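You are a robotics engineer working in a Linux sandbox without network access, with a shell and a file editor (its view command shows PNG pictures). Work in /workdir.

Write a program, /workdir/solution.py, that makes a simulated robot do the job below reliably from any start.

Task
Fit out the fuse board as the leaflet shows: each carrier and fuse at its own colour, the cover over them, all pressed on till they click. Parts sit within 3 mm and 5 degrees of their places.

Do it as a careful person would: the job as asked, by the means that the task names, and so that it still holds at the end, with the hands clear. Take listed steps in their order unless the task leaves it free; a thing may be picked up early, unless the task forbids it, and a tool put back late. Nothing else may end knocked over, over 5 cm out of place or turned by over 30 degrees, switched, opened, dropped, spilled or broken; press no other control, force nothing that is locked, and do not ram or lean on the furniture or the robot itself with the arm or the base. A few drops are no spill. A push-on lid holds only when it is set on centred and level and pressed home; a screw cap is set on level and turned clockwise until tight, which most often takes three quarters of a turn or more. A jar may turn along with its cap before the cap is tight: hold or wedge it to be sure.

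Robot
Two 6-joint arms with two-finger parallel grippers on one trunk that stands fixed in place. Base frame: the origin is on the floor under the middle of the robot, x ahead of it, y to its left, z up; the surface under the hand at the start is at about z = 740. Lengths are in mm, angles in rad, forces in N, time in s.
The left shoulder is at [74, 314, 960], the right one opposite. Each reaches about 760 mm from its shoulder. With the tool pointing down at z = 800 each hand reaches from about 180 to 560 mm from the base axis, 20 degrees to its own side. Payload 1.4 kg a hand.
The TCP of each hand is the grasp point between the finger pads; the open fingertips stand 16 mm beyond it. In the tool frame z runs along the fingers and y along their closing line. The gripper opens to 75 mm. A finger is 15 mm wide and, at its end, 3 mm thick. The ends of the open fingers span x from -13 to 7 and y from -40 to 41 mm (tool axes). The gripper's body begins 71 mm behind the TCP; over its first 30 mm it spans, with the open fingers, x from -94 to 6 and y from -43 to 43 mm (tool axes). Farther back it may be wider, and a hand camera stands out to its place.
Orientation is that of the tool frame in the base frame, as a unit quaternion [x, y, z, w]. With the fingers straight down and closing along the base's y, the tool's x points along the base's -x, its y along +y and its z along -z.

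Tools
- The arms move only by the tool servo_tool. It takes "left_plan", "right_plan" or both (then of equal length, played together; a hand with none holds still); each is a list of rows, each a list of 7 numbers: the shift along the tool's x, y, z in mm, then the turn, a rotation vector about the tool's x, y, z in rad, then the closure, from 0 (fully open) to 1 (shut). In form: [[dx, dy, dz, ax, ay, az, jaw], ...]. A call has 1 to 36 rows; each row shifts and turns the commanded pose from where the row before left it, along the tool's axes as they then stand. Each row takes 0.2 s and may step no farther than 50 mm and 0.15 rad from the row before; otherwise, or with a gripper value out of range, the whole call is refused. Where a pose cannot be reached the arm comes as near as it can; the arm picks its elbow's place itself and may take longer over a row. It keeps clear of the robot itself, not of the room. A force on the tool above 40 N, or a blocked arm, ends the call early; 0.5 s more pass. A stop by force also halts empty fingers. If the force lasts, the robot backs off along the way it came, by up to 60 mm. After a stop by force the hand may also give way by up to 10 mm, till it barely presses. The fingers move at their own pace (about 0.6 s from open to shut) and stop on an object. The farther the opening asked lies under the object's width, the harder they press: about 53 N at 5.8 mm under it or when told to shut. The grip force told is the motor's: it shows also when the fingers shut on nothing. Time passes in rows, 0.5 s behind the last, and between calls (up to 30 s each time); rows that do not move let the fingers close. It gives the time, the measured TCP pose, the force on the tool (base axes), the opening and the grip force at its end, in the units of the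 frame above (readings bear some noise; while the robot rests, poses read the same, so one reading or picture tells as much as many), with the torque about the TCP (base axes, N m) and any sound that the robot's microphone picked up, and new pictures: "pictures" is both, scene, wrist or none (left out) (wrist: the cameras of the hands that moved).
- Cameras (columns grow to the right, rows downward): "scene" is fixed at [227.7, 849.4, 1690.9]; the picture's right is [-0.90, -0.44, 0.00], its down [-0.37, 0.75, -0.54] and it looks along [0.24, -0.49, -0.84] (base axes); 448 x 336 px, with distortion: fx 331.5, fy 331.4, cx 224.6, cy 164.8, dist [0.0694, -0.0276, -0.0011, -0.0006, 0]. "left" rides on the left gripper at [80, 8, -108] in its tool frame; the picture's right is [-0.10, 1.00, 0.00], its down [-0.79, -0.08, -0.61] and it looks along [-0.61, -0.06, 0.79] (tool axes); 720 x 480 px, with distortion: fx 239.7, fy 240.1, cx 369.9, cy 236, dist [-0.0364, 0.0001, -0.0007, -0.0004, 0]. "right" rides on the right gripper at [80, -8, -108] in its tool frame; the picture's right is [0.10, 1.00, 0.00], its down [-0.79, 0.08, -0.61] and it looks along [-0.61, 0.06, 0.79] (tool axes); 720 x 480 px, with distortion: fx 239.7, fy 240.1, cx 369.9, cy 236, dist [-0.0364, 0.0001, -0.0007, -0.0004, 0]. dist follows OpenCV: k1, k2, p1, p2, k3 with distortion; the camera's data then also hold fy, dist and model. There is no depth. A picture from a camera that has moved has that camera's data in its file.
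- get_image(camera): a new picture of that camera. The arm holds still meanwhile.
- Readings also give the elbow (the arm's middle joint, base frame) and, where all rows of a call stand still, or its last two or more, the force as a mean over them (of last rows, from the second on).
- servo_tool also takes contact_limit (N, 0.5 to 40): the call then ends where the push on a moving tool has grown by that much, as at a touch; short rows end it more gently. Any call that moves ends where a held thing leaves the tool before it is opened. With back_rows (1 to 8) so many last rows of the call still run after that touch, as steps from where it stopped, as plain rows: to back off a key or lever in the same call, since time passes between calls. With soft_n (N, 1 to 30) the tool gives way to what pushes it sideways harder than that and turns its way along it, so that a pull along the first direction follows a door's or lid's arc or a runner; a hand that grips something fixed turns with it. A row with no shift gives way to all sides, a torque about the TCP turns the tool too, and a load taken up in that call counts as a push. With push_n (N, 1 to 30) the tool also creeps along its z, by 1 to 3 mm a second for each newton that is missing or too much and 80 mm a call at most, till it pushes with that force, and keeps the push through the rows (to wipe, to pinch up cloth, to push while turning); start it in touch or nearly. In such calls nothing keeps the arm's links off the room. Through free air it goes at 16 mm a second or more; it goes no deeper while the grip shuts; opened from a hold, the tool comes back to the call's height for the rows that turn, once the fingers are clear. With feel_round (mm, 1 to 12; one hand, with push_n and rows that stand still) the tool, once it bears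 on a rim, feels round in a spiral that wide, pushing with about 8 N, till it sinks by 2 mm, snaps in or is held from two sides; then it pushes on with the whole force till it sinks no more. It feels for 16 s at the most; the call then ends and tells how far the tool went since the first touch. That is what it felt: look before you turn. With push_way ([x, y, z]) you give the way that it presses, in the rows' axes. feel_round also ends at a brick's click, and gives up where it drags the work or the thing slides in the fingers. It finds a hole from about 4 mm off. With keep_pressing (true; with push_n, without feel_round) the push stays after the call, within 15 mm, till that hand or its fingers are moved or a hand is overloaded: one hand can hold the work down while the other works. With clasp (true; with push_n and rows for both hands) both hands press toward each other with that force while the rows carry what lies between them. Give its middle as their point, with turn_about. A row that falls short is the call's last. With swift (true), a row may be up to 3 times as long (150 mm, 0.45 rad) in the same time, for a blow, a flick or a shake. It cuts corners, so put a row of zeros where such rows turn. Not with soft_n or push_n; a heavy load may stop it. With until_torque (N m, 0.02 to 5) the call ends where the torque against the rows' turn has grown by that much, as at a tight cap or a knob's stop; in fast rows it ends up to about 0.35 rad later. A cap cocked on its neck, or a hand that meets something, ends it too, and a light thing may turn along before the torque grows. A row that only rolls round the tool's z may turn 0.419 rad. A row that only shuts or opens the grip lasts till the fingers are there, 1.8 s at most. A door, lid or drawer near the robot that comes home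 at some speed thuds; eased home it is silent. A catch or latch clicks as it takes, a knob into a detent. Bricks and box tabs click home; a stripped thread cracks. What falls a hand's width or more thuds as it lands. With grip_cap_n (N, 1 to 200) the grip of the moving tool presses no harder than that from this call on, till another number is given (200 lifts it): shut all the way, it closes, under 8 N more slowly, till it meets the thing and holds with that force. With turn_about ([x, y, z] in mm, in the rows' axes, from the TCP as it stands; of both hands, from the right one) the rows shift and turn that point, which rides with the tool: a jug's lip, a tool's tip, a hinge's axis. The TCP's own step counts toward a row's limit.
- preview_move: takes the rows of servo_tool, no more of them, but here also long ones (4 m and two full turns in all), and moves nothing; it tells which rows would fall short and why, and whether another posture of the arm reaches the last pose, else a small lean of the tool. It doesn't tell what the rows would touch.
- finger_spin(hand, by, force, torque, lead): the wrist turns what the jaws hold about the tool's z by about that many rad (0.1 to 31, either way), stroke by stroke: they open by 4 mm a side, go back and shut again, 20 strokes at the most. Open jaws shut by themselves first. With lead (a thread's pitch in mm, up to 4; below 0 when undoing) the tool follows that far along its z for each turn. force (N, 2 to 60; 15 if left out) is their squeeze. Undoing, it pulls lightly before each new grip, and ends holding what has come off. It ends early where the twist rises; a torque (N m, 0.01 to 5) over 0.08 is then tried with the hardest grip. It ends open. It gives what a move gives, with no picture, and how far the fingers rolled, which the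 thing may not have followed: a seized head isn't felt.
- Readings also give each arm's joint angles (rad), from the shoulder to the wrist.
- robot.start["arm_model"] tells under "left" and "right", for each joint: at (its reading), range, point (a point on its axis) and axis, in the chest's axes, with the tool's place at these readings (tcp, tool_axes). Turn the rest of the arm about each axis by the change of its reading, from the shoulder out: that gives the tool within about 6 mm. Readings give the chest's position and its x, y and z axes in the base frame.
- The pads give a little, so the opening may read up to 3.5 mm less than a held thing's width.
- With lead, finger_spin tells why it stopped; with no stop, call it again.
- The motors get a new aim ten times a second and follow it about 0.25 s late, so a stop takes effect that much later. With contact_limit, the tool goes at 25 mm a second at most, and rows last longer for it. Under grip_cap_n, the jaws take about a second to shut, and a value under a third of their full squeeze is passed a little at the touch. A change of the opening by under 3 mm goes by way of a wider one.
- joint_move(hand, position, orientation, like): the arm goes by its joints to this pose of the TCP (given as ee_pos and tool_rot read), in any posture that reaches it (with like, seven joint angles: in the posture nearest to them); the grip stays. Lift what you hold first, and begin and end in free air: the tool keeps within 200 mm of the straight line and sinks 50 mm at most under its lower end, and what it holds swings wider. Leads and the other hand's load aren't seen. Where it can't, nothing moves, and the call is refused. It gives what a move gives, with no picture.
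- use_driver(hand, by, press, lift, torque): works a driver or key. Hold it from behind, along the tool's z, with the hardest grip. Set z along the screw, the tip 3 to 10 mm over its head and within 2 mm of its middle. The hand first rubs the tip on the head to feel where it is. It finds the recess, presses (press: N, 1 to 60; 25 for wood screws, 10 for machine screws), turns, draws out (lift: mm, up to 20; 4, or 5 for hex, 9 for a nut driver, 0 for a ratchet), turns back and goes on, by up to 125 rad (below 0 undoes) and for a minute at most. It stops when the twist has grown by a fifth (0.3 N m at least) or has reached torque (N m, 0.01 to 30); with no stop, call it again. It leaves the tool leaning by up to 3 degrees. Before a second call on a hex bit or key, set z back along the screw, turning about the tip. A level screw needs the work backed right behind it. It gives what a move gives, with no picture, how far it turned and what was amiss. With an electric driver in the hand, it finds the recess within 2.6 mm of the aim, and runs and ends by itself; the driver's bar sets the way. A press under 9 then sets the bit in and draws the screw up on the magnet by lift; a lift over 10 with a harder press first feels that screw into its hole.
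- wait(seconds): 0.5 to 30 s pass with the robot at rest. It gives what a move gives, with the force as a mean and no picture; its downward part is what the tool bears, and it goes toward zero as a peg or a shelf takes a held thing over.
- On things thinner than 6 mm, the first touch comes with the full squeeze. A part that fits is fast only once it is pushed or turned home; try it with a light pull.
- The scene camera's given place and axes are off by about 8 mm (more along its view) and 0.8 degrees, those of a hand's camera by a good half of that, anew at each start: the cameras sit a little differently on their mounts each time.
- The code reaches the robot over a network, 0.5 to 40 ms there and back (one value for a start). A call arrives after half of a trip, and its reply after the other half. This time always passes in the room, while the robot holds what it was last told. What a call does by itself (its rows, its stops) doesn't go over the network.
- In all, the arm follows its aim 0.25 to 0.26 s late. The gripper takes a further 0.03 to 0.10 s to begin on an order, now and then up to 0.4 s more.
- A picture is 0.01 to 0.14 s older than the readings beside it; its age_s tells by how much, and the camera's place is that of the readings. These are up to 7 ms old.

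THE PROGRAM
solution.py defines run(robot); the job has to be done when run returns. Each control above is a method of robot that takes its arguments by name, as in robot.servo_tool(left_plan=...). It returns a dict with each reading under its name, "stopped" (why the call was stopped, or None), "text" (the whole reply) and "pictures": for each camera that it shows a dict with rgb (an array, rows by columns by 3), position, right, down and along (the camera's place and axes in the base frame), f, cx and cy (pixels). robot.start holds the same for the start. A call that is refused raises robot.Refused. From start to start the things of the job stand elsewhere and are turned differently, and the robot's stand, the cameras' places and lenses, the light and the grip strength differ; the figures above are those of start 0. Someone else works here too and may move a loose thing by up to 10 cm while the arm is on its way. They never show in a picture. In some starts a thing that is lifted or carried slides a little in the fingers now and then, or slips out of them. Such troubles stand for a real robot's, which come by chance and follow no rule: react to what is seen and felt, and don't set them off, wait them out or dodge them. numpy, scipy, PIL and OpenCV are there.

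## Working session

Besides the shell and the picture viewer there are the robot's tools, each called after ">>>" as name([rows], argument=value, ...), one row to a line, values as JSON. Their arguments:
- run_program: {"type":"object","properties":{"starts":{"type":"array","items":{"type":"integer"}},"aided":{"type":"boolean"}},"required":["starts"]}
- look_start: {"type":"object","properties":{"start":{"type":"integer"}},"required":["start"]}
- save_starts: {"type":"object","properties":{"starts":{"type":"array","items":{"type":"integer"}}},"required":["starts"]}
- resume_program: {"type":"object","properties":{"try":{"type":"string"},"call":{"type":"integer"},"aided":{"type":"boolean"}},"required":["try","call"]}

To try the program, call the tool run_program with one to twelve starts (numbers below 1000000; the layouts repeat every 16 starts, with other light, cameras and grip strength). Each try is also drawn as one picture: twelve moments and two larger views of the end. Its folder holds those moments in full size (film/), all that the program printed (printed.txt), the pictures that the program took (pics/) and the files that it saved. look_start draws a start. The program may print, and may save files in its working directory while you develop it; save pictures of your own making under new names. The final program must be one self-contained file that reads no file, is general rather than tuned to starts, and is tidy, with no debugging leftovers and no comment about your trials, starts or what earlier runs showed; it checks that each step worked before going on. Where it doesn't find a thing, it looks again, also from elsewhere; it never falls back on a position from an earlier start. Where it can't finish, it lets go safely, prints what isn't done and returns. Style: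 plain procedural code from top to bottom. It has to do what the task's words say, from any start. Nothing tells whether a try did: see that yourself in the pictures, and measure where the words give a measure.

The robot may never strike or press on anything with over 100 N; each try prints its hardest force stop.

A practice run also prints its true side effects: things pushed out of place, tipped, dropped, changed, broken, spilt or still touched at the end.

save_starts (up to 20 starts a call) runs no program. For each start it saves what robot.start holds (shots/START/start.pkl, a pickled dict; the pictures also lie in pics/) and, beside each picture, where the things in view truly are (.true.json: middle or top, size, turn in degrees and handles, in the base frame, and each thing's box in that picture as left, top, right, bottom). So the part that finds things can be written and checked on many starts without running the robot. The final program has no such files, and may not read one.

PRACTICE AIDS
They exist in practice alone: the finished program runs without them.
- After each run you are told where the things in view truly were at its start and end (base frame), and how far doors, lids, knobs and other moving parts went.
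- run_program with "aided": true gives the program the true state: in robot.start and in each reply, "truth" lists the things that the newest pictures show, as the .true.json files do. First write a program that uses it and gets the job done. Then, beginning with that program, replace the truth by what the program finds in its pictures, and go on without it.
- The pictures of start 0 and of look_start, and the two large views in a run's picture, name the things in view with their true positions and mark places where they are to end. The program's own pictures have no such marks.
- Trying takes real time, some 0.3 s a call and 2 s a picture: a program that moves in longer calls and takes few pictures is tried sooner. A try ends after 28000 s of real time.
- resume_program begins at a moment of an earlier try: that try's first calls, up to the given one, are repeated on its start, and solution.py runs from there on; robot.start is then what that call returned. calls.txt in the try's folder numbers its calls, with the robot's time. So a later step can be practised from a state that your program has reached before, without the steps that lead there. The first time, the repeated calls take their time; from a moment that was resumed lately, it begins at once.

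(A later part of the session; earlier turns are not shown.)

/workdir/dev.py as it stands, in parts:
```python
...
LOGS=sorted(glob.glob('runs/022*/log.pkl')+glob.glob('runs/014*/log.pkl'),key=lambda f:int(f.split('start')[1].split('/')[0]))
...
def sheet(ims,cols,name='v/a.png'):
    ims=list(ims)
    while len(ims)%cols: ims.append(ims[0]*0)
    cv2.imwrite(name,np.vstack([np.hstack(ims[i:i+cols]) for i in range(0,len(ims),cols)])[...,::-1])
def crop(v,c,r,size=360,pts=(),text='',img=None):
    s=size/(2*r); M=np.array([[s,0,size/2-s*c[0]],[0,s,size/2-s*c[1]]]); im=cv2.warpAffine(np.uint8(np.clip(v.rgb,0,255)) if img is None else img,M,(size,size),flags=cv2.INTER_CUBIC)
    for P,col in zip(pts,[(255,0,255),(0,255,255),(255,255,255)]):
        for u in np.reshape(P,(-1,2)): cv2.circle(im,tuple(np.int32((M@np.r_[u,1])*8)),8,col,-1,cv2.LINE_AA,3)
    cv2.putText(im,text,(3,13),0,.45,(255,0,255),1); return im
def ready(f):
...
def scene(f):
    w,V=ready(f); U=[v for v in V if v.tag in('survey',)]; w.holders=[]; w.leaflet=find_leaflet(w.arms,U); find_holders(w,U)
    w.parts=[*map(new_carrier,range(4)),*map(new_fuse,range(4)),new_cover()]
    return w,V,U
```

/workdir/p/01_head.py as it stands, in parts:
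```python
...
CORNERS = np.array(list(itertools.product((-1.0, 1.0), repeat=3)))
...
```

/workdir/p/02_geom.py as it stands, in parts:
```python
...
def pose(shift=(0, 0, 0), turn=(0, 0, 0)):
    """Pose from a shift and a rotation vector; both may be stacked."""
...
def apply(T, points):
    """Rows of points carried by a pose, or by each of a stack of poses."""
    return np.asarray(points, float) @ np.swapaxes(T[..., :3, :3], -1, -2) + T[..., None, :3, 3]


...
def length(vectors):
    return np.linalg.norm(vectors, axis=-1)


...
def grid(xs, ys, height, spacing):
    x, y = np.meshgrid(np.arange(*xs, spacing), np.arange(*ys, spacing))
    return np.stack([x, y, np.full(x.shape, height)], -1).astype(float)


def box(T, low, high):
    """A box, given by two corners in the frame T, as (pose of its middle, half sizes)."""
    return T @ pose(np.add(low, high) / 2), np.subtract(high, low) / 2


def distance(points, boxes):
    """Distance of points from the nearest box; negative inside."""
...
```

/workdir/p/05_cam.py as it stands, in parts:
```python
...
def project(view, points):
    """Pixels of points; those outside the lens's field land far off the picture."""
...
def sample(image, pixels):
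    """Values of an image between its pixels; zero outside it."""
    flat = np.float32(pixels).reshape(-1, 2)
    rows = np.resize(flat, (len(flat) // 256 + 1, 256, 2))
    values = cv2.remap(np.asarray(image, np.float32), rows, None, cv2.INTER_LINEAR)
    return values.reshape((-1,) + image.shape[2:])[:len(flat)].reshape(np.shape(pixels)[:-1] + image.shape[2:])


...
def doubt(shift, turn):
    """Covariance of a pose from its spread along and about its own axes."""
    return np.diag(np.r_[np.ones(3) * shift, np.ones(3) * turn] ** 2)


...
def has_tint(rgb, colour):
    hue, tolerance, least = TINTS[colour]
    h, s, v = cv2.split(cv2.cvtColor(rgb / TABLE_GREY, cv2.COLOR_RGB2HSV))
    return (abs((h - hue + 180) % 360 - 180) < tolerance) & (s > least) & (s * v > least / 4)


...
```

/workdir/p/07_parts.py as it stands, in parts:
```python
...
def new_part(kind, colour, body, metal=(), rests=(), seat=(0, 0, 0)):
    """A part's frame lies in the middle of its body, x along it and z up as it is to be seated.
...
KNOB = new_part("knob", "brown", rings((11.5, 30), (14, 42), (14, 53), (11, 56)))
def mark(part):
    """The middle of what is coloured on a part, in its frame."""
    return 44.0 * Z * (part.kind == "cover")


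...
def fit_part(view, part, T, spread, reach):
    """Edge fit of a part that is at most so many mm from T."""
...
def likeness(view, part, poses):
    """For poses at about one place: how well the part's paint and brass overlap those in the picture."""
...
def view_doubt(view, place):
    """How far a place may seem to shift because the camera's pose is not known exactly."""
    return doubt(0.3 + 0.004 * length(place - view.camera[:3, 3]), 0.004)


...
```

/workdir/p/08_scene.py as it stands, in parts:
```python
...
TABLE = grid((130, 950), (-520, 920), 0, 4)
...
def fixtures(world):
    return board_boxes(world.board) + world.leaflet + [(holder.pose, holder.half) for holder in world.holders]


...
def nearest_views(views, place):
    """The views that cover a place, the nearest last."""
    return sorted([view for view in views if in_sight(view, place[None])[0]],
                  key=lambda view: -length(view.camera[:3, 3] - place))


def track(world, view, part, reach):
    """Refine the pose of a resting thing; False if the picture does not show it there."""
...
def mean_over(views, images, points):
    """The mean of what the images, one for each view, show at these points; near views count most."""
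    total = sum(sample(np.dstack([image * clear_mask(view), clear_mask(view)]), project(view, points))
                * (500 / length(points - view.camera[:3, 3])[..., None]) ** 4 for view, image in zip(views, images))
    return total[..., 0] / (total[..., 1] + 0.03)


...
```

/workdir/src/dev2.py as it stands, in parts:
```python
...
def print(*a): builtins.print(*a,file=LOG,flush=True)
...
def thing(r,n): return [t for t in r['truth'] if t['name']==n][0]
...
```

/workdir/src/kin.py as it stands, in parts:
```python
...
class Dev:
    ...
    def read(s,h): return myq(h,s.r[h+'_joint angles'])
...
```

```bash
cd /workdir; cat p/07_parts.py p/08_scene.py; cat dev.py; cat t32.py
```

```text
# ---------------------------------------------------------------- the parts

def new_part(kind, colour, body, metal=(), rests=(), seat=(0, 0, 0)):
    """A part's frame lies in the middle of its body, x along it and z up as it is to be seated.

    metal lists the corners of boxes that stand out from the body. Each rest is a way the part can
    lie on a level surface: its turn about x and about y, and the height of its middle.
    """
    hull = ConvexHull(body)
    bare_ends = (kind == "fuse") & (abs(hull.equations[:, 0]) > 0.9)
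    return SimpleNamespace(kind=kind, colour=colour, name=kind if kind == "cover" else f"{colour} {kind}",
                           hull=hull, painted=~bare_ends, half=body.max(0), rests=rests,
                           metal=[box(np.eye(4), *np.sort(corners, 0)) for corners in metal],
                           seat=pose(seat, Z * np.pi / 2 * (kind != "cover")), pose=None, spread=None, seated=False)


def rings(*profile):
    angles = np.arange(20) * np.pi / 10
    return np.array([(radius * np.cos(a), radius * np.sin(a), height) for radius, height in profile for a in angles])


def new_carrier(index):
    rounding = unit(CORNERS[1:] + 1) * 2.5
    body = (CORNERS[:, None] * ([31.5, 10.5, 4.5] + rounding)).reshape(-1, 3)
    pin = 16 + 3 * index
    one_end = np.array([[(17, -10, 7), (23, 10, 13)], [(17, 8, 11), (23, 11.5, 20)], [(17, -11.5, 11), (23, -8, 20)],
                        [(26.5, -5, 7), (28.5, 5, 19)], [(pin - 2, -2, -21), (pin + 2, 2, -7)]])
    rests = [(0, 0, 21), (np.pi / 2, 0, 13), (0.87, 0, 14), (np.pi, 0, 20), (0, 0, 7), (0, 0.37, 6)]
    return new_part("carrier", COLOURS[index], body, [*one_end, *one_end * [-1, 1, 1]], rests,
                    (BLOCK_X[index], 0, BLOCK_TOP + 7))


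def new_fuse(index):
    caps = [[(14.7 * side, -6.3, -6.3), (25.5 * side, 6.3, 6.3)] for side in (-1, 1)]
    return new_part("fuse", COLOURS[index], rings((6.5, -14.7), (6.5, 14.7))[:, ::-1], caps, [(0, 0, 7), (0, 0, 3)],
                    (BLOCK_X[index], 0, 64))


def new_cover():
    return new_part("cover", "brown", CORNERS * [102, 42, 30], [[(-12, -12, 30), (12, 12, 56)]], [(0, 0, 30)],
                    (0, 0, PLATE_TOP + 30))


KNOB = new_part("knob", "brown", rings((11.5, 30), (14, 42), (14, 53), (11, 56)))


def mark(part):
    """The middle of what is coloured on a part, in its frame."""
    return 44.0 * Z * (part.kind == "cover")


def part_boxes(part, T):
    return [(T, part.half)] + [(T @ middle, half) for middle, half in part.metal]


def part_outline(part, eye):
    """Points and directions round what the eye, given in the part's frame, sees of its body."""
    hull = part.hull
    seen = part.painted & (hull.equations @ np.r_[eye, 1] > 0)
    face, corner = np.nonzero(seen[:, None] & ~seen[hull.neighbors])
    if not len(face):
        return np.zeros((2, 0, 3))
    start, end, inner = (hull.points[hull.simplices[face, (corner + i) % 3]] for i in (1, 2, 0))
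    ways = unit(end - start) * np.sign((np.cross(end - start, inner - start) * (eye - start)).sum(1))[:, None]
    reached = np.r_[0, np.cumsum(length(end - start))]
    steps = np.linspace(0, reached[-1], 50 + int(reached[-1] / 6), endpoint=False)
    share, edge = np.modf(np.interp(steps, reached, range(len(reached))))
    edge = edge.astype(int)
    return start[edge] + share[:, None] * (end - start)[edge], ways[edge]


def fit_part(view, part, T, spread, reach):
    """Edge fit of a part that is at most so many mm from T."""
    def outline(T):
        eye = (inverse(T) @ view.camera)[:3, 3]
        points, ways = part_outline(part, eye)
        keep = in_sight(view, apply(T, points))
        if part.kind != "fuse":
            keep &= ~behind(points, eye, [(middle, half + 0.8) for middle, half in part.metal])
        return points[keep], ways[keep]

    def paint_begins(profiles):
        hue = np.cos(np.radians(TINTS[part.colour][0] - np.array([0, 120, 240])))
        richness = 100 * (profiles @ hue) / (profiles.mean(2) + 40)
        painted = np.pad(has_tint(profiles, part.colour), ((0, 0), (5, 5)), "edge")
        return np.gradient(richness, axis=1) * cv2.blur(0.2 + (painted[:, 10:] & ~painted[:, :-10]), (5, 1))

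    def faint_edge(profiles):
        change = np.gradient(profiles, axis=1)
        change = cv2.blur(change / np.sqrt(1 + length(change) / 2)[..., None], (1, 7))
        greening = cv2.blur(change @ [-1.0, 1.5, -0.5], (3, 1))
        return length(change) + 3 * greening * (part.kind == "cover")

    if part.kind == "cover":
        knob = fit_part(view, KNOB, T, spread, reach)
        if knob.share > 0.4:
            T, spread = knob.pose, knob.spread + doubt(0.7, 0)
    pixels = reach * view.focal[0] / length(T[:3, 3] - view.camera[:3, 3])
    reaches = np.round(np.geomspace(max(pixels, 3), 3, 4))
    if part.kind in ("cover", "holder"):
        return fit_edges(view, T, spread, outline, reaches, faint_edge, faintest=0.8, bleed=0.3)
    return fit_edges(view, T, spread, outline, reaches, paint_begins, bleed=0.5)


def likeness(view, part, poses):
    """For poses at about one place: how well the part's paint and brass overlap those in the picture."""
    middle = poses[:, :3, 3].mean(0)
    zoom = length(middle - view.camera[:3, 3]) / view.focal[0]
    corner = project(view, middle) - 60 / zoom
    window = corner + grid((0, 120), (0, 120), 0, 1)[..., :2] / zoom
    rgb, clear = sample(view.rgb, window), sample(clear_mask(view), window) > 0.99
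    paint, brass = has_tint(rgb, part.colour), has_tint(rgb, "brass") & (part.kind == "carrier")
    paint, brass = (cv2.dilate(np.uint8(mask), cv2.getStructuringElement(1, (3, 3))) > 0 for mask in (paint, brass))
    solids = [part.hull.points] + [apply(middle, CORNERS * half) for middle, half in part.metal]
    centres = np.array([solid.mean(0) for solid in solids])
    roots = np.clip(centres, -part.half, part.half)
    corners = [np.int32((project(view, apply(poses, solid)) - corner) * zoom * 8) for solid in solids]
    scores = []
    for i, eye in enumerate((inverse(poses) @ view.camera)[:, :3, 3]):
        drawn = np.zeros((120, 120), np.uint8)
        for j in np.argsort(((centres - roots) * (eye - roots)).sum(1)):
            cv2.fillConvexPoly(drawn, cv2.convexHull(corners[j][i]), 2 * (part.kind == "carrier") if j else 1, 8, 3)
        near = cv2.dilate(drawn, np.ones((15, 15), np.uint8)) > 0
        agreed = (drawn == 1) & paint | (drawn == 2) & brass
        scores.append((agreed & clear).sum() / (30 + (((drawn > 0) | near & (paint | brass)) & clear).sum()))
    return np.array(scores)


def view_doubt(view, place):
    """How far a place may seem to shift because the camera's pose is not known exactly."""
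    return doubt(0.3 + 0.004 * length(place - view.camera[:3, 3]), 0.004)


def level_doubt(T, height):
    """Covariance of a thing that lies level but may be shifted and turned."""
    axes = np.kron(np.eye(2), T[:3, :3])
    return axes.T @ doubt((6, 6, height), (0.02, 0.02, 0.2)) @ axes


def guess_pose(part, pixel, views, grounds):
    """The best pose of a part whose colour shows at a pixel of the last view, in any rest on any ground."""
    guesses, fits = [], []
    for ground, (roll, pitch, height) in itertools.product(grounds, part.rests):
        if ground + height < part.rests[1 if part.kind == "carrier" else 0][2]:
            continue
        middle = on_level(views[-1], pixel, ground + height + mark(part)[2])[0] - mark(part)
        headings = np.arange(0, np.pi * (2 if roll % np.pi or pitch else 1), np.pi / 20)
        poses = pose(middle, np.outer(headings, Z)) @ pose(turn=(roll, pitch, 0))
        if part.kind != "cover":
            poses = pose(grid((-6, 7), (-6, 7), 0, 3).reshape(-1, 3)) @ poses[likeness(views[-1], part, poses).argmax()]
            poses = poses[[likeness(views[-1], part, poses).argmax()]]
        guesses += [(T, 0.03 * bool(roll or pitch)) for T in poses]
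    for T, oddness in guesses:
        fit, scores = SimpleNamespace(pose=T, spread=level_doubt(T, 1)), []
        for view in [views[-1], *views]:
            fit = fit_part(view, part, fit.pose, fit.spread + view_doubt(view, T[:3, 3]), 4 + 4 * (part.kind == "cover"))
            scores.append(fit.share)
        if part.kind != "cover":
            scores = [likeness(view, part, fit.pose[None]) for view in views]
        fit.score = np.mean(scores) - oddness - 0.01 * abs(fit.pose[2, 3] - T[2, 3])
        fits.append(fit)
    return max(fits, key=lambda fit: fit.score)


# ---------------------------------------------------------------- what else stands on the table

TABLE = grid((130, 950), (-520, 920), 0, 4)
LEAFLET_LEAN = 0.47


def fixtures(world):
    return board_boxes(world.board) + world.leaflet + [(holder.pose, holder.half) for holder in world.holders]


def obstacles(world, *ignored):
    """Boxes for all that is known to stand on the table."""
    ignored = [*ignored, *(arm.load for arm in world.arms)]
    return fixtures(world) + [piece for part in world.parts if part.pose is not None
                              and not any(part is other for other in ignored) for piece in part_boxes(part, part.pose)]


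def nearest_views(views, place):
    """The views that cover a place, the nearest last."""
    return sorted([view for view in views if in_sight(view, place[None])[0]],
                  key=lambda view: -length(view.camera[:3, 3] - place))


def track(world, view, part, reach):
    """Refine the pose of a resting thing; False if the picture does not show it there."""
    spread = part.spread + view_doubt(view, part.pose[:3, 3])
    fit = fit_part(view, part, part.pose, spread, reach)
    track.fit = fit
    if fit.share > 0.4:
        part.pose, part.spread = fit.pose, fit.spread
    return fit.share > 0.4


def mean_over(views, images, points):
    """The mean of what the images, one for each view, show at these points; near views count most."""
    total = sum(sample(np.dstack([image * clear_mask(view), clear_mask(view)]), project(view, points))
                * (500 / length(points - view.camera[:3, 3])[..., None]) ** 4 for view, image in zip(views, images))
    return total[..., 0] / (total[..., 1] + 0.03)


def find_holders(world, views):
    """The two wooden holders: oblongs of their sizes that are more colourful than the table."""
    richness = [1 - view.rgb.min(2) / (view.rgb.max(2) + 1) for view in views]
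    coloured, wooden = (mean_over(views, [np.interp(image, (0.12, 0.24, 0.42, 0.5), (0, 1, 1, vivid)) for image in richness],
                                  TABLE + 12 * Z) for vivid in (0.8, 0))
    for half in np.array([(100, 37.5, 7), (115, 42.5, 11)]):
        coloured[distance(TABLE, fixtures(world)) < 12] = 0
        matches = []
        for heading in np.radians(np.arange(0, 180, 3)):
            beyond = (abs(apply(pose(turn=-Z * heading), grid((-136, 137), (-136, 137), 0, 4))) - half)[..., :2]
            inner, ring = np.clip(0.5 - beyond.max(2) / 4, 0, 1), np.clip(2 - abs(beyond.max(2) - 8) / 4, 0, 1)
            inside, ends, sides = (cv2.filter2D(np.float32(image), -1, area / area.sum(), borderType=1) for image, area in
                                   ((coloured, inner), (wooden, ring * beyond.argmin(2)), (wooden, ring * beyond.argmax(2))))
            match = inside - 0.6 * ends - 0.4 * sides
            matches.append((match.max(), heading, *TABLE.reshape(-1, 3)[match.argmax(), :2]))
        score, heading, x, y = max(matches)
        if score > 0.45:
            holder = new_part("holder", "wood", CORNERS * half)
            holder.pose, holder.spread = pose((x, y, half[2]), Z * heading), doubt((8, 8, 0.5), (0.003, 0.003, 0.04))
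            for view in nearest_views(views, holder.pose[:3, 3])[-3:]:
                track(world, view, holder, 10)
            world.holders.append(holder)


def find_leaflet(arms, views):
    """A box for the leaning leaflet: the sheet on which both hands' cameras see the same print."""
    cells = np.array([grid((480, 1080), (-300, 780), z, 6) for z in range(40, 260, 8)])
    agreement = 1
    for arm in arms:
        own = [view for view in views if view.arm is arm]
        greys = [view.rgb.min(2) for view in own]
        details = [cv2.GaussianBlur(grey, (0, 0), 1.5) - cv2.GaussianBlur(grey, (0, 0), 6) for grey in greys]
        agreement = agreement * mean_over(own, np.clip(details, -25, 25), cells)
    matches = []
    for heading in np.radians(np.arange(-39, 40, 3)):
        T = pose((0, 240, 0), Z * heading)
        feet = apply(T, grid((450, 1000), (-700, 700), 0, 6))
        sheet = sum(sample(layer, (feet + T[:3, 0] * z * np.tan(LEAFLET_LEAN) - cells[0, 0, 0])[..., :2] / 6)
                    for layer, z in zip(agreement, cells[:, 0, 0, 2]))
        match = cv2.GaussianBlur(cv2.blur(sheet, (1, 70)), (1, 31), 5)
        matches.append((match.max(), heading, *feet.reshape(-1, 3)[match.argmax()]))
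    _, heading, *foot = max(matches)
    T = pose(foot, Z * heading)
    return [box(T @ pose(turn=Y * LEAFLET_LEAN), (-3, -230, 0), (60, 230, 300)), box(T, (70, -230, 0), (200, 230, 140))]


def search_part(world, part, views):
    """Look for a part all over the table. Its pose is None if the views do not show it."""
    marks = apply(world.board, MARKS[[i for i in range(8) if COLOURS[i % 4] == part.colour]])
    others = [piece for other in world.parts if other is not part and other.colour == part.colour
              and other.pose is not None for piece in part_boxes(other, other.pose)]
    decoys = [(T, half + 4) for T, half in others] + [(pose(place), np.array([21, 21, 4])) for place in marks]
    least, most = {"carrier": (450, 4000), "fuse": (60, 900), "cover": (300, 1400)}[part.kind]
    height, places, fits = part.rests[0][2] + mark(part)[2] + 4, [], []
    for view in views:
        pixels, areas = patches(view, part.colour)
        for pixel, area in zip(pixels, areas):
            place = on_level(view, pixel, height)[0]
            way = (place - view.camera[:3, 3]) @ view.camera[:3, :3]
            if (least < area * way[2] ** 3 / length(way) / view.focal.prod() < most
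                    and (TABLE[0, 0] < place)[:2].all() and (place < TABLE[-1, -1])[:2].all()
                    and not behind(on_level(view, pixel, 0), view.camera[:3, 3], world.leaflet + decoys)[0]):
                places.append((length(way) - area / 100, place, view, pixel))
    tried = []
    for _, place, view, pixel in sorted(places, key=lambda entry: entry[0]):
        if len(tried) < 8 and all(length(place - other) > 25 for other in tried):
            tried.append(place)
            eye = view.camera[:3, 3]
            second = [other for other in nearest_views(views, place) if length(other.camera[:3, 3] - eye) > 25][-1:]
            grounds = {0} | {T[2, 3] + half[2] for T, half in fixtures(world)
                             if half[2] < 20 and distance(place * [1, 1, 0], [(T, half)]) < 15}
            fits.append(guess_pose(part, pixel, second + [view], grounds))
    best = max(fits, key=lambda fit: fit.score, default=None)
    search_part.fits = fits
    part.pose, part.spread = (best.pose, best.spread) if best and best.score > 0.42 else (None, None)

import glob,pickle,sys,os
for f in sorted(glob.glob('/workdir/p/0*.py'))+sorted(glob.glob('/workdir/p/1*.py')): exec(compile(open(f).read(),f,'exec'))
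np.set_printoptions(suppress=True,precision=2,linewidth=220)
LOGS=sorted(glob.glob('runs/022*/log.pkl')+glob.glob('runs/014*/log.pkl'),key=lambda f:int(f.split('start')[1].split('/')[0]))
def load(f):
    st,log=pickle.load(open(f,'rb')); robot=SimpleNamespace(start=st)
    arms={'left':new_arm(robot,'left',1),'right':new_arm(robot,'right',-1)}; V=[]
    for i,e in enumerate(log):
        if e['r'].get('pictures'):
            a=arms[e['h']]; take_readings(a,e['r']); v=new_view(a,e['r']['pictures'][e['h']]); v.tag=e['tag']; v.i=i; v.lead=e['qs'][-1]-a.q
            v.truth={t['name']:t for t in e['r'].get('truth',[])}; V.append(v)
    return arms,V
def sheet(ims,cols,name='v/a.png'):
    ims=list(ims)
    while len(ims)%cols: ims.append(ims[0]*0)
    cv2.imwrite(name,np.vstack([np.hstack(ims[i:i+cols]) for i in range(0,len(ims),cols)])[...,::-1])
def crop(v,c,r,size=360,pts=(),text='',img=None):
    s=size/(2*r); M=np.array([[s,0,size/2-s*c[0]],[0,s,size/2-s*c[1]]]); im=cv2.warpAffine(np.uint8(np.clip(v.rgb,0,255)) if img is None else img,M,(size,size),flags=cv2.INTER_CUBIC)
    for P,col in zip(pts,[(255,0,255),(0,255,255),(255,255,255)]):
        for u in np.reshape(P,(-1,2)): cv2.circle(im,tuple(np.int32((M@np.r_[u,1])*8)),8,col,-1,cv2.LINE_AA,3)
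    cv2.putText(im,text,(3,13),0,.45,(255,0,255),1); return im
def ready(f):
    "calibrated views; truth mapped into the calibrated frame"
    arms,V=load(f); c='cal/'+f.split('/')[1]+'.pkl'; os.makedirs('cal',exist_ok=True); w=SimpleNamespace(arms=list(arms.values()))
    for a in w.arms:
        calibrate_camera(a,[v for v in V if v.tag=='survey' and v.arm is a])
        for v in V:
            if v.arm is a and v.tag!='survey': v.rgb*=a.balance
    if not os.path.exists(c):
        W=[]
        for v in V:
            v.camera=tool_at(v.arm,v.q)@v.arm.mount
            if v.tag in('survey','board'):
                fit=search_board(v)
                if fit: v.board=inverse(v.camera)@fit.pose; v.spread=fit.spread; W.append(v)
        calibrate(w,W); print(f,len(W),np.sqrt((w.misses[28:]**2).mean()).round(2),[(a.zero*1000).round() for a in w.arms])
        pickle.dump((w.board,[(a.base,a.zero,a.mount) for a in w.arms]),open(c,'wb'))
    w.board,A=pickle.load(open(c,'rb'))
    for a,(b,z,m) in zip(w.arms,A): a.base,a.zero,a.mount=b,z,m
    t=[v.truth['slate fuse board'] for v in V if 'slate fuse board' in v.truth][0]
    w.G=w.board@inverse(pose([*t['centre'][:2],0],Z*np.radians(t['yaw']))@pose(Y*9.5))
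    for v in V:
        v.camera=tool_at(v.arm,v.q)@v.arm.mount; v.clear=None
        v.true={n:w.G@pose(np.array(t['centre'])-740*Z,Z*np.radians(t['yaw'])) for n,t in v.truth.items()}
    return w,V
def tname(p): return 'clear fuse cover' if p.kind=='cover' else p.colour+(' fuse carrier' if p.kind=='carrier' else ' fuse')
def scene(f):
    w,V=ready(f); U=[v for v in V if v.tag in('survey',)]; w.holders=[]; w.leaflet=find_leaflet(w.arms,U); find_holders(w,U)
    w.parts=[*map(new_carrier,range(4)),*map(new_fuse,range(4)),new_cover()]
    return w,V,U
from dev import *
import time
W={}
for f in LOGS:
    w,V,U=scene(f); t=time.time(); tr={n:(T,v.truth[n]['tilt']) for v in V[::-1] for n,T in v.true.items()}; o=[]
    for h,n in zip(w.holders,('fuse holder','carrier holder')): o.append('%.0f'%length(h.pose[:2,3]-tr[n][0][:2,3]))
    for p in w.parts:
        search_part(w,p,U); T,tilt=tr[tname(p)]; sc=sorted([(x.score,length(x.pose[:2,3]-T[:2,3])) for x in search_part.fits])[::-1]
        wrong=max([s for s,d in sc if d>25],default=0)
        if p.pose is None: o.append('NONE%s'%np.round(sc[:1],2)); continue
        dy=(np.degrees(np.arctan2(*p.pose[1::-1,0])-np.arctan2(*T[1::-1,1-(p.kind=='cover')]))+90)%180-90
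        o.append('[%.0f %.0f %.0f %.0f s%.0f/%.0f]'%(length(p.pose[:2,3]-T[:2,3]),p.pose[2,3]-T[2,3]+13*(p.kind=='cover'),dy,np.degrees(np.arccos(p.pose[2,2]))-tilt,sc[0][0]*100,wrong*100))
    print(f[14:16],' '.join(o),round(time.time()-t)); W[int(f.split('start')[1].split('/')[0])]=w
pickle.dump(W,open('worlds.pkl','wb'))
```

View /workdir/start0/pics/000_scene.png

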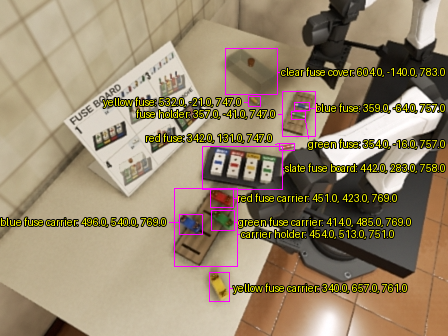

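```bash
cd /workdir; cat src/log.py; cat src/e6.py; cat > t33.py <<'E'
from dev import *
w,V=ready(LOGS[1])
print([ (v.tag,v.arm.name) for v in V])
sheet([cv2.resize(np.uint8(np.clip(v.rgb,0,255)),(540,360)) for v in V if v.tag=='survey'],3)
E
python3 t33.py
```

```text
import builtins,pickle
np.set_printoptions(suppress=True,precision=2,linewidth=220)
LOG=open('dev.txt','w')
def dbg(*a): builtins.print(*a,file=LOG,flush=True)
def lookq(d,h,P,dist,roll=None,tilt0=0):
    best=None; az=np.degrees(np.arctan2(P[1]-BASE[h][1],P[0]-60))
    for tilt in range(tilt0,70,5):
        for r in ([roll] if roll is not None else range(-90,91,30)):
            T=mk(P,az+r,tilt,az); T=T@se3([0,0,-dist,0,0,0]); T[:3,3]-=SH
            q=ik(h,T)
            if q is None: continue
            q=q-OFF*(1 if h=='left' else np.array([0,0,0,1,0,0]))
            if abs(q[3])>1.45 or q[2]<.5 or abs(q[5])>2 or q[2]>2.9: continue
            if (T@[80,0,-108,1])[2]<800 or (T@[-94,0,-71,1])[2]<840: continue
            c=tilt+abs(r)*.1
            if best is None or c<best[0]: best=(c,q)
    return None if best is None else best[1]
def run(robot):
    d=Dev(robot)
    HOME=np.array([0,-.45,1.75,1.3,0,0])
    def home(h,a,**kw): d.goq(h,HOME+[a,0,0,0,0,0],**kw)
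    things={}
    def note():
        for t in d.r.get('truth',[]): things[t['name']]=t
        if 'reach' in d.r['text'] or d.r['stopped']: print(len(d.log),[l for l in d.r['text'].split('\n') if 'reach' in l or 'stopped' in l])
    def look(h,P,dist,roll=None,tilt0=0,tag=''):
        q=lookq(d,h,P,dist,roll,tilt0)
        if q is None: print('no look',tag); return
        if abs(q[0]-d.q[h][0])>.25:
            home(h,(q[0]+d.q[h][0])/2); note()
        d.goq(h,q,still=2,pictures='wrist',tag=tag); note()
    try:
        note()
        home('left',d.q['left'][0]); home('right',d.q['right'][0]); home('right',-.3); note()
        for a in (.9,.3,-.2,-.7): home('left',a,still=2,pictures='both' if a==.9 else 'wrist',tag='survey'); note()
        home('left',.7)
        for a in (-.1,.4,.9): home('right',a,still=2,pictures='wrist',tag='survey'); note()
        B=np.array(things['slate fuse board']['centre'])
        for roll,dist in ((0,220),(-70,180),(70,180)): look('right',B,dist,roll,tag='board')
        for n in ('yellow fuse','blue fuse','clear fuse cover'):
            P=np.array(things[n]['centre'])
            look('right',P,150 if 'cover' in n else 90,0,tag=n)
        look('right',P,130,60,tag=n)
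        home('right',-.3,jaw=1,still=4,pictures='wrist',tag='shut')
        for roll,dist,tilt in ((0,120,0),(-70,120,10),(70,120,10),(0,170,35)): look('left',B,dist,roll,tilt,tag='board')
        for n in ('red fuse','green fuse','red fuse carrier','green fuse carrier','blue fuse carrier','yellow fuse carrier'):
            P=np.array(things[n]['centre']); look('left',P,90 if np.hypot(P[0]-60,P[1]-300)<600 else 170,tag=n)
        home('left',.5,jaw=1,still=4,pictures='wrist',tag='shut')
        print({n:t for n,t in things.items() if 'fuse' not in n or 'leaf' in n})
    finally: d.save()
[('survey', 'left'), ('survey', 'left'), ('survey', 'left'), ('survey', 'left'), ('survey', 'right'), ('survey', 'right'), ('survey', 'right'), ('board', 'right'), ('board', 'right'), ('board', 'right'), ('yellow fuse', 'right'), ('blue fuse', 'right'), ('clear fuse cover', 'right'), ('clear fuse cover', 'right'), ('shut', 'right'), ('board', 'left'), ('board', 'left'), ('board', 'left'), ('board', 'left'), ('red fuse', 'left'), ('green fuse', 'left'), ('red fuse carrier', 'left'), ('green fuse carrier', 'left'), ('blue fuse carrier', 'left'), ('yellow fuse carrier', 'left'), ('shut', 'left')]
```

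View /workdir/v/a.png

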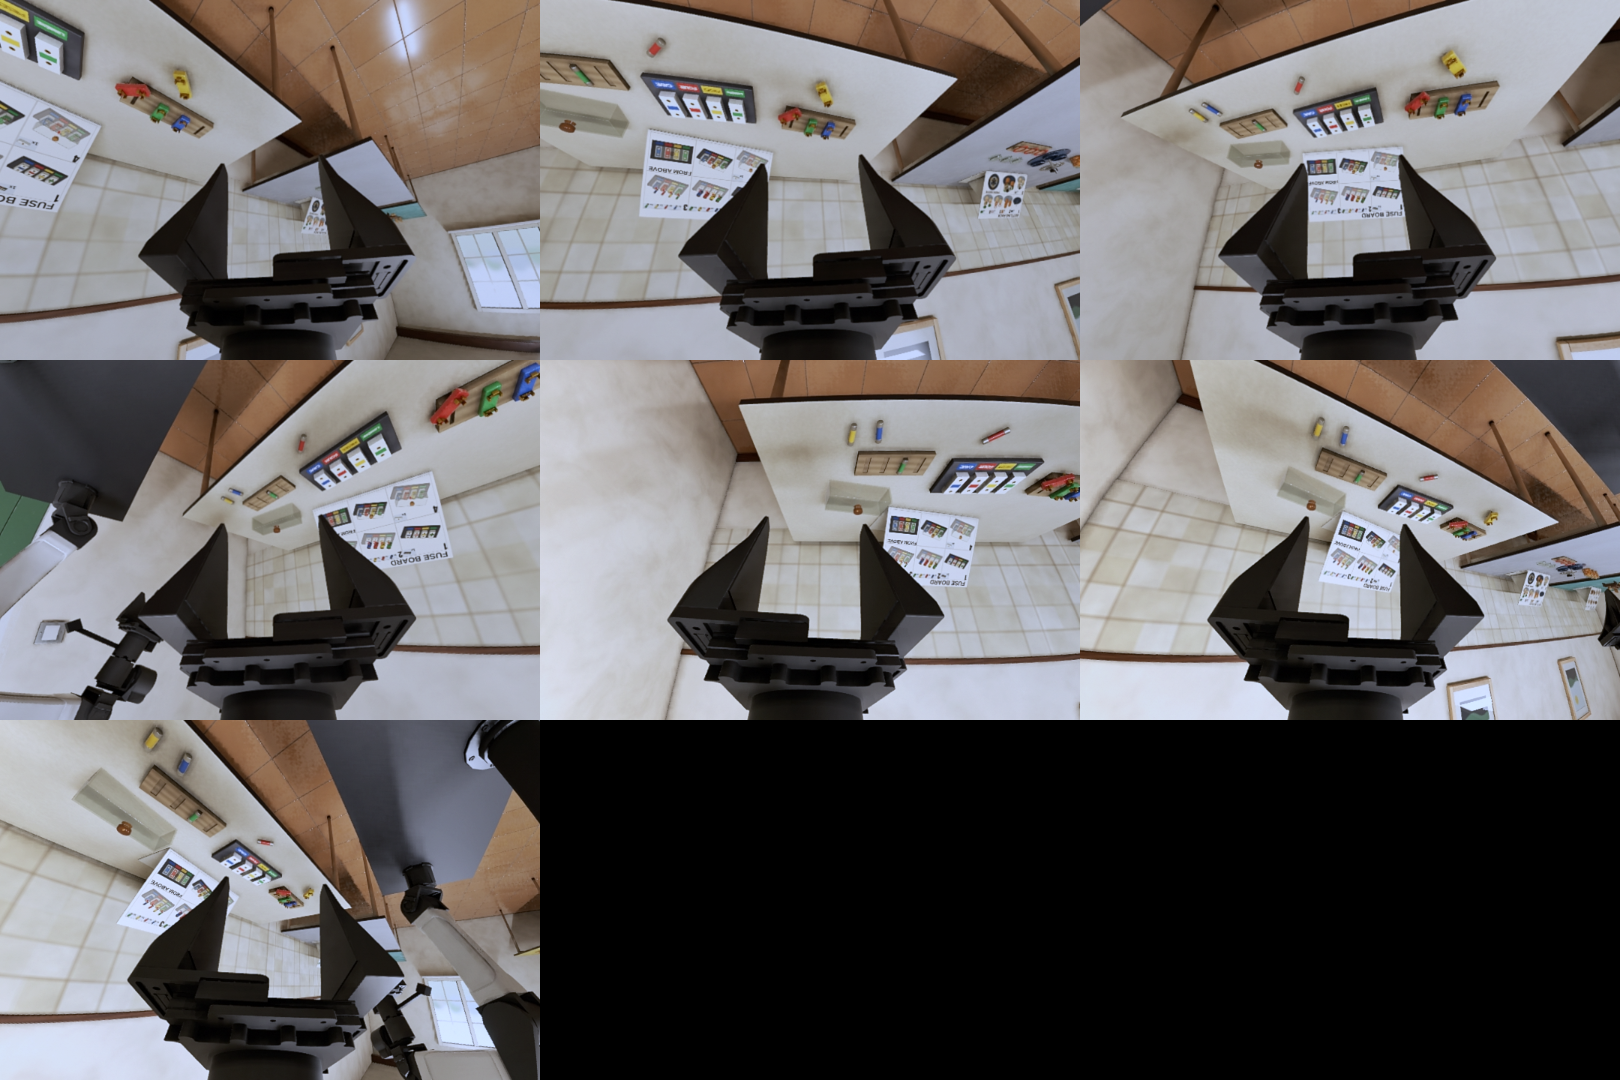

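```bash
cd /workdir; cat > t34.py <<'E'
from dev import *
ims=[]
for f in LOGS:
    w,V=ready(f); U=[v for v in V if v.tag=='survey']
    im=np.dstack([mean_over(U,[v.rgb[...,c] for v in U],TABLE+12*Z) for c in range(3)])
    im=np.uint8(np.clip(im,0,255)).transpose(1,0,2)[::-1,::-1].copy()
    cv2.putText(im,f[14:16],(3,13),0,.45,(255,0,255),1)
    ims.append(im)
sheet(ims,4,'v/b.png')
E
python3 t34.py
```

```text
(no output)
```

View /workdir/v/b.png

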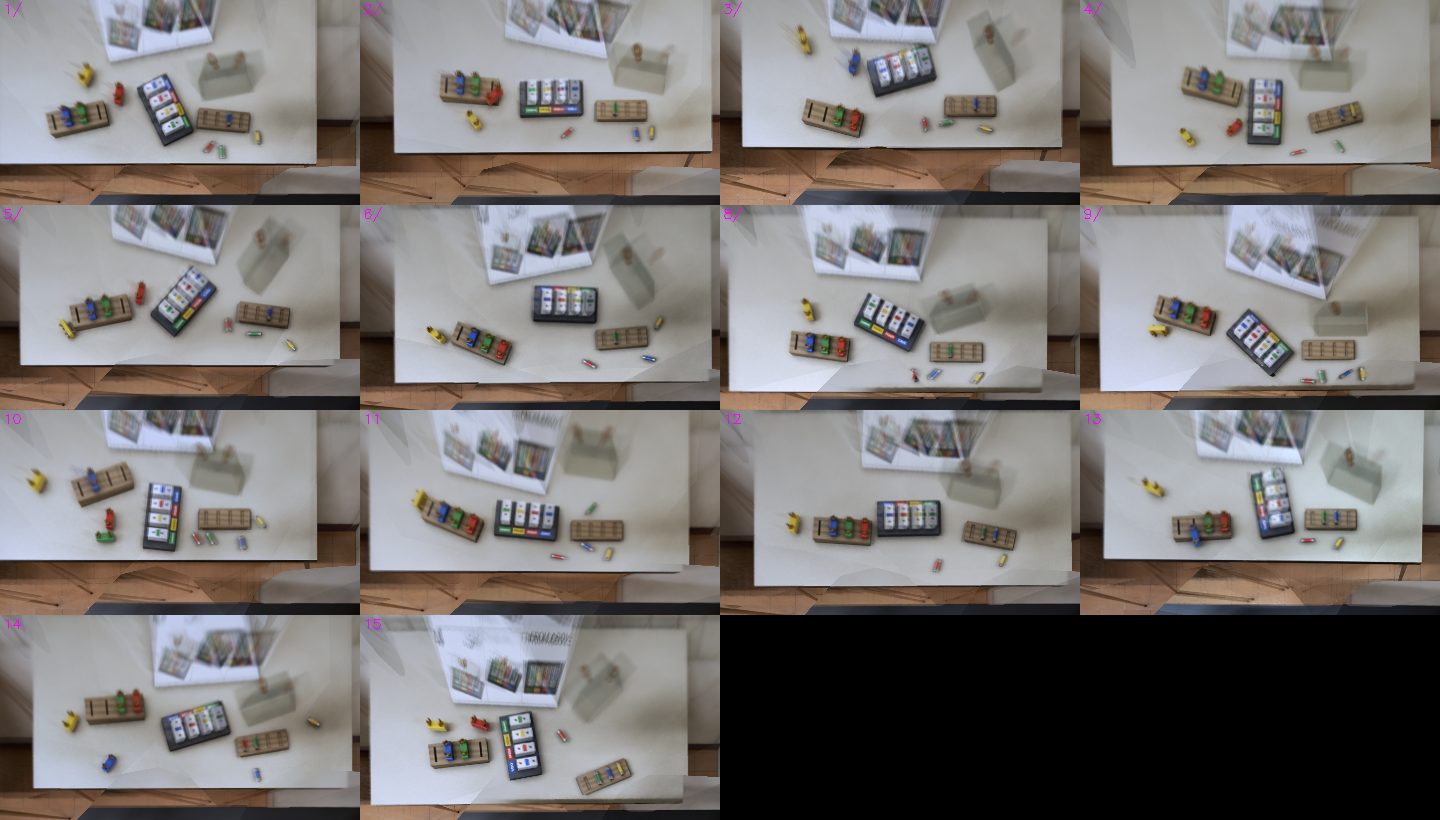

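```bash
cd /workdir; python3 - <<'E'
import re
s=open('p/08_scene.py').read()
a=s.index('def find_holders'); b=s.index('def find_leaflet')
s=s[:a]+'''def longest_run(flags):
    """The stretch of a row of shares in which they are most often above a half."""
    sums = np.r_[0, np.cumsum(flags - 0.5)]
    return slice(*np.unravel_index(np.triu(sums - sums[:, None]).argmax(), (len(sums),) * 2))


def find_table(views):
    """A tall box over the table top, which is grey from its front edge on."""
    greys = [(view.rgb.min(2) > 0.85 * view.rgb.max(2)) & (view.rgb.min(2) > 0.5 * TABLE_GREY) for view in views]
    bare = mean_over(views, greys, TABLE)
    front = longest_run(bare[abs(TABLE[:, 0, 1] - 400) < 300].mean(0)).start
    corners = TABLE[longest_run(bare[:, front:front + 30].mean(1)), front:]
    return box(np.eye(4), corners[0, 0] - 500 * Z, corners[-1, -1] + 500 * Z)


def find_holders(world, views):
    """The two wooden holders: oblongs of their sizes that are more colourful than the table."""
    richness = [1 - view.rgb.min(2) / (view.rgb.max(2) + 1) for view in views]
    coloured, wooden = (mean_over(views, [np.interp(image, (0.12, 0.24, 0.42, 0.5), (0, 1, 1, vivid)) for image in richness],
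                                  TABLE + 12 * Z) * (distance(TABLE, [world.table]) < -8) for vivid in (0.8, 0))
    for half in np.array([(115, 42.5, 11), (100, 37.5, 7)]):
        coloured[distance(TABLE, fixtures(world)) < 12] = 0
        matches = []
        for heading in np.radians(np.arange(0, 180, 3)):
            beyond = (abs(apply(pose(turn=-Z * heading), grid((-136, 137), (-136, 137), 0, 4))) - half)[..., :2]
            inner, ring = np.clip(0.5 - beyond.max(2) / 4, 0, 1), np.clip(2 - abs(beyond.max(2) - 8) / 4, 0, 1)
            inside, ends, sides = (cv2.filter2D(np.float32(image), -1, area / area.sum(), borderType=1) for image, area in
                                   ((coloured, inner), (wooden, ring * beyond.argmin(2)), (wooden, ring * beyond.argmax(2))))
            match = inside - 0.3 * ends - 0.2 * sides
            matches.append((match.max(), heading, *TABLE.reshape(-1, 3)[match.argmax(), :2]))
        score, heading, x, y = max(matches)
        if score > 0.45:
            holder = new_part("holder", "wood", CORNERS * half)
            holder.pose, holder.spread = pose((x, y, half[2]), Z * heading), doubt((8, 8, 0.5), (0.003, 0.003, 0.04))
            for view in nearest_views(views, holder.pose[:3, 3])[-3:]:
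                track(world, view, holder, 10)
            holder.score=score,track.fit.share
            world.holders.append(holder)


'''+s[b:]
s=s.replace('''                    and (TABLE[0, 0] < place)[:2].all() and (place < TABLE[-1, -1])[:2].all()
''','''                    and distance(place, [world.table]) < 0
''')
open('p/08_scene.py','w').write(s)
s=open('dev.py').read()
s=s.replace("w.holders=[];","w.holders=[]; w.table=find_table(U);")
open('dev.py','w').write(s)
E
cat > t35.py <<'E'
from dev import *
for f in LOGS:
    w,V,U=scene(f); tr={n:T for v in V[::-1] for n,T in v.true.items()}
    T,h=w.table
    print(f[14:16],(T[:2,3]-h[:2]),T[1,3]+h[1],[('%.0f'%length(h.pose[:2,3]-tr[n][:2,3]),np.round(h.score,2)) for h,n in zip(w.holders,('carrier holder','fuse holder'))])
E
python3 t35.py
```

```text
1/ [ 302. -348.] 916.0 [('593', array([0.81, 0.51])), ('567', array([0.71, 0.61]))]
2/ [ 346. -496.] 792.0 [('609', array([0.83, 0.74])), ('628', array([0.78, 0.59]))]
3/ [ 366. -452.] 844.0 [('3', array([0.81, 0.91])), ('3', array([0.85, 1.  ]))]
4/ [ 298. -488.] 800.0 [('516', array([0.81, 0.54])), ('529', array([0.7 , 0.61]))]
5/ [ 314. -444.] 852.0 [('645', array([0.81, 0.52])), ('633', array([0.73, 0.68]))]
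6/ [ 242. -492.] 792.0 [('562', array([0.83, 0.52])), ('581', array([0.75, 0.6 ]))]
8/ [ 206. -520.] 900.0 [('545', array([0.79, 0.42])), ('564', array([0.74, 0.57]))]
9/ [ 214. -520.] 852.0 [('589', array([0.84, 0.46])), ('609', array([0.77, 0.59]))]
10 [ 358. -348.] 916.0 [('503', array([0.83, 0.49])), ('479', array([0.71, 0.66]))]
11 [ 310. -400.] 896.0 [('576', array([0.86, 0.63])), ('593', array([0.75, 0.66]))]
12 [ 250. -496.] 792.0 [('2', array([0.81, 0.83])), ('1', array([0.85, 1.  ]))]
13 [ 358. -452.] 836.0 [('1', array([0.81, 0.83])), ('2', array([0.71, 0.96]))]
14 [ 258. -520.] 800.0 [('2', array([0.82, 0.97])), ('3', array([0.82, 0.89]))]
15 [ 198. -520.] 892.0 [('3', array([0.75, 0.85])), ('4', array([0.79, 0.96]))]
```

```bash
cd /workdir; sed -i 's/np.array(\[(115, 42.5, 11), (100, 37.5, 7)\])/np.array([(100, 37.5, 7), (115, 42.5, 11)])/; s/inside - 0.3 \* ends - 0.2 \* sides/inside - 0.5 * ends - 0.4 * sides/' p/08_scene.py; sed -i "s/('carrier holder','fuse holder')/('fuse holder','carrier holder')/" t35.py; python3 t35.py
```

```text
1/ [ 302. -348.] 916.0 [('1', array([0.82, 1.  ])), ('2', array([0.68, 0.91]))]
2/ [ 346. -496.] 792.0 [('3', array([0.8 , 0.99])), ('3', array([0.67, 0.92]))]
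3/ [ 366. -452.] 844.0 [('3', array([0.78, 1.  ])), ('3', array([0.72, 0.91]))]
4/ [ 298. -488.] 800.0 [('2', array([0.69, 0.91])), ('3', array([0.63, 0.9 ]))]
5/ [ 314. -444.] 852.0 [('2', array([0.74, 0.93])), ('4', array([0.65, 0.9 ]))]
6/ [ 242. -492.] 792.0 [('1', array([0.79, 0.92])), ('2', array([0.73, 1.  ]))]
8/ [ 206. -520.] 900.0 [('5', array([0.84, 1.  ])), ('0', array([0.72, 1.  ]))]
9/ [ 214. -520.] 852.0 [('4', array([0.85, 0.96])), ('1', array([0.68, 0.85]))]
10 [ 358. -348.] 916.0 [('2', array([0.83, 1.  ])), ('2', array([0.7 , 0.97]))]
11 [ 310. -400.] 896.0 [('4', array([0.75, 1.  ])), ('32', array([0.66, 0.78]))]
12 [ 250. -496.] 792.0 [('1', array([0.78, 1.  ])), ('2', array([0.73, 0.84]))]
13 [ 358. -452.] 836.0 [('2', array([0.67, 0.96])), ('1', array([0.73, 0.84]))]
14 [ 258. -520.] 800.0 [('3', array([0.73, 0.89])), ('2', array([0.71, 0.97]))]
15 [ 198. -520.] 892.0 [('4', array([0.74, 0.96])), ('3', array([0.67, 0.85]))]
```

```bash
cd /workdir; python3 - <<'E'
s=open('p/08_scene.py').read()
a=s.index('def track'); b=s.index('def mean_over')
s=s[:a]+'''def track(view, part, reach):
    """Refine the pose of a resting thing. Gives the share of its outline that the picture shows there."""
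    fit = fit_part(view, part, part.pose, part.spread + view_doubt(view, part.pose[:3, 3]), reach)
    if fit.share > 0.4:
        part.pose, part.spread = fit.pose, fit.spread
    return fit.share


'''+s[b:]
a=s.index('        if score > 0.45:'); b=s.index('def find_leaflet')
s=s[:a]+'''        fits = []
        for shift in (0, -15, 15, -30, 30):
            holder = new_part("holder", "wood", CORNERS * half)
            holder.pose = pose((x, y, half[2]), Z * heading) @ pose(X * shift)
            holder.spread = doubt((8, 8, 0.5), (0.003, 0.003, 0.04))
            shares = [track(view, holder, 10) for view in nearest_views(views, holder.pose[:3, 3])[-3:]]
            fits.append((sum(shares), holder))
        if score > 0.45:
            world.holders.append(max(fits, key=lambda fit: fit[0])[1])


'''+s[b:]
open('p/08_scene.py','w').write(s)
s=open('p/07_parts.py').read()
s=s.replace('''        if part.kind != "cover":
            scores = [likeness(view, part, fit.pose[None]) for view in views]
        fit.score''','''        scores = [likeness(view, KNOB, fit.pose[None] @ pose(mark(part)))[0] * share if part.kind == "cover"
                  else likeness(view, part, fit.pose[None])[0] for view, share in zip(views, scores[1:])]
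        fit.score''')
s=s.replace("likeness(view, KNOB, fit.pose[None] @ pose(mark(part)))","likeness(view, KNOB, fit.pose[None])")
s=s.replace("middle = poses[:, :3, 3].mean(0)","middle = apply(poses, part.hull.points).mean((0, 1))")
open('p/07_parts.py','w').write(s)
s=open('p/08_scene.py').read()
s=s.replace('''            grounds = {0} | {T[2, 3] + half[2] for T, half in fixtures(world)
                             if half[2] < 20 and distance(place * [1, 1, 0], [(T, half)]) < 15}
''','''            grounds = grounds_near(world, place)
''')
s=s.replace('''def search_part(''','''def grounds_near(world, place):
    """The heights of the level surfaces close round a place."""
    spots = place * [1, 1, 0] + CORNERS * [15, 15, 0] + 5 * Z
    tops = [(T[2, 3] + half[2]) * (distance(spots, [(T, half)]) < 0) for T, half in fixtures(world) if half[2] < 20]
    return set(np.max(tops, 0))


def search_part(''')
s=s.replace("length(other.camera[:3, 3] - eye) > 25","length(other.camera[:3, 3] - eye) > 40")
open('p/08_scene.py','w').write(s)
E
python3 t32.py
```

```text
1/ 1 2 [2 -1 1 0 s57/0] [8 -7 2 50 s74/0] [1 -1 2 0 s61/0] [2 -1 1 0 s45/0] [1 -1 -1 0 s80/0] [3 -1 -1 0 s72/35] [1 -1 0 0 s82/0] [0 -1 1 -5 s70/0] NONE[[0.33 4.85]] 2
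2/ 3 3 [3 -3 1 0 s54/0] [3 -0 -0 0 s83/0] [8 -8 1 0 s67/0] [6 -3 2 0 s45/0] [3 3 -1 -5 s75/0] [3 1 6 0 s74/45] [0 -1 -0 0 s80/0] [2 1 1 0 s59/0] NONE[[0.32 2.9 ]] 4
3/ 3 3 [4 -1 -0 0 s68/0] [2 -0 3 0 s72/35] [4 -2 -0 0 s72/0] [5 -3 2 180 s47/0] [9 2 -1 0 s59/0] [4 -1 -0 0 s74/46] [5 -1 -1 0 s86/0] [5 0 -1 -5 s67/0] NONE[[0.39 3.77]] 3
4/ 2 3 [1 -1 1 1 s54/0] [3 -0 0 0 s83/0] [1 -2 1 0 s73/0] NONE[[0.4  1.77]] [1 -1 1 0 s54/0] [0 3 -2 -5 s69/39] [1 -1 0 0 s69/0] [1 2 2 -5 s52/48] NONE[[  0.13 792.8 ]] 2
5/ 2 4 [5 -2 -1 0 s63/0] [3 0 -10 0 s64/0] [3 -2 1 0 s63/0] [5 -2 0 0 s54/0] [2 -1 -2 0 s80/0] [4 0 -0 0 s85/51] [1 -1 -2 0 s75/0] [0 -3 -2 -5 s65/0] NONE[[0.24 1.75]] 2
6/ 1 2 [3 -6 1 1 s63/0] [3 -2 1 0 s74/0] [3 -6 0 0 s71/0] [4 -7 1 0 s62/0] [4 4 2 -4 s82/0] [3 0 0 0 s78/49] [1 -2 10 0 s64/0] [1 -1 0 0 s86/0] NONE[[0.35 8.47]] 3
8/ 5 0 [2 -5 1 0 s65/0] [2 -2 2 1 s78/0] [1 -4 -0 0 s77/0] [3 -5 1 0 s60/0] [4 -4 -0 -5 s80/0] [5 -5 -0 0 s79/47] [8 -1 1 0 s73/0] [1 -1 0 0 s84/0] [2 -4 1 0 s43/14] 4
9/ 4 1 [2 -1 1 0 s63/0] [2 -1 -2 -1 s74/0] [1 -1 1 0 s67/0] [3 -1 1 0 s55/0] [1 -1 -0 0 s82/0] [2 -0 -2 0 s84/50] [1 -1 0 0 s76/11] [2 -1 3 0 s65/0] [2 -2 0 0 s55/13] 4
10 2 2 [1 -3 -0 0 s68/0] [11 -9 -2 90 s73/0] [0 -1 1 0 s64/0] NONE[[0.4  3.78]] [2 -1 -2 1 s81/0] [3 -0 -0 0 s67/46] [1 -1 -1 0 s83/0] [608 17 85 0 s64/64] NONE[[0.41 6.66]] 3
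11 4 2 [3 -3 1 0 s61/0] [4 -1 1 0 s55/0] [2 -3 0 0 s67/0] [4 -3 2 0 s48/0] [6 -1 1 0 s66/0] [3 -1 1 0 s73/44] [2 0 0 0 s73/0] [5 -0 1 0 s49/0] NONE[[  0.1  850.69]] 2
12 1 2 [11 10 -0 0 s61/0] [4 -2 2 1 s76/0] [9 10 -0 0 s70/0] [1 -3 1 0 s57/0] [3 -3 -0 -5 s85/0] [1 -0 0 0 s85/45] [2 -0 -0 0 s87/0] [2 -3 -0 -5 s75/0] NONE[[  0.11 807.08]] 2
13 2 1 [2 -2 -1 0 s61/0] [3 -2 -4 1 s68/0] [10 11 -1 0 s66/0] [11 12 4 159 s57/0] [7 6 0 -5 s77/0] [3 1 1 0 s78/45] [0 -0 0 0 s76/0] [5 3 -2 -5 s70/0] NONE[[0.19 1.26]] 3
14 3 2 [3 -2 -1 0 s54/0] [10 -8 1 50 s73/0] [3 -2 2 0 s62/0] [4 -4 0 0 s56/0] [2 2 1 -4 s79/0] [2 0 -2 0 s53/37] [3 2 0 -5 s75/0] [2 -1 -0 0 s75/0] [1 0 1 1 s46/5] 2
15 4 3 [2 -7 1 0 s60/0] [5 -2 -2 1 s76/0] [0 -3 0 1 s69/0] [6 -7 1 0 s60/0] [5 -5 1 -4 s80/0] [3 -0 -5 -4 s75/44] [1 -1 0 0 s67/0] [4 -5 0 -4 s79/0] NONE[[0.16 8.89]] 3
```

```bash
cd /workdir; cat > t36.py <<'E'
from dev import *
ims=[]
for f in [LOGS[i] for i in (0,1,3,9,10,11)]:
    w,V=ready(f); tr={n:T for v in V[::-1] for n,T in v.true.items()}
    P=tr['clear fuse cover'][:3,3]*[1,1,0]+74*Z
    U=nearest_views([v for v in V if v.tag=='survey'],P)[-3:]+[v for v in V if v.tag=='clear fuse cover']
    for v in U:
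        c=project(v,P); r=35*v.focal[0]/length(P-v.camera[:3,3])
        im=np.uint8(np.clip(v.rgb,0,255)); m=im.copy(); m[has_tint(v.rgb,'brown')]=(0,255,0)
        hsv=cv2.cvtColor(sample(v.rgb,c[None,None]+CORNERS[None,::2,:2])/170,cv2.COLOR_RGB2HSV)[0].mean(0)
        ims+=[crop(v,c,r,130,text='%.0f %.2f %.2f'%tuple(hsv)),crop(v,c,r,130,img=m)]
sheet(ims,10)
E
python3 t36.py
```

```text
(no output)
```

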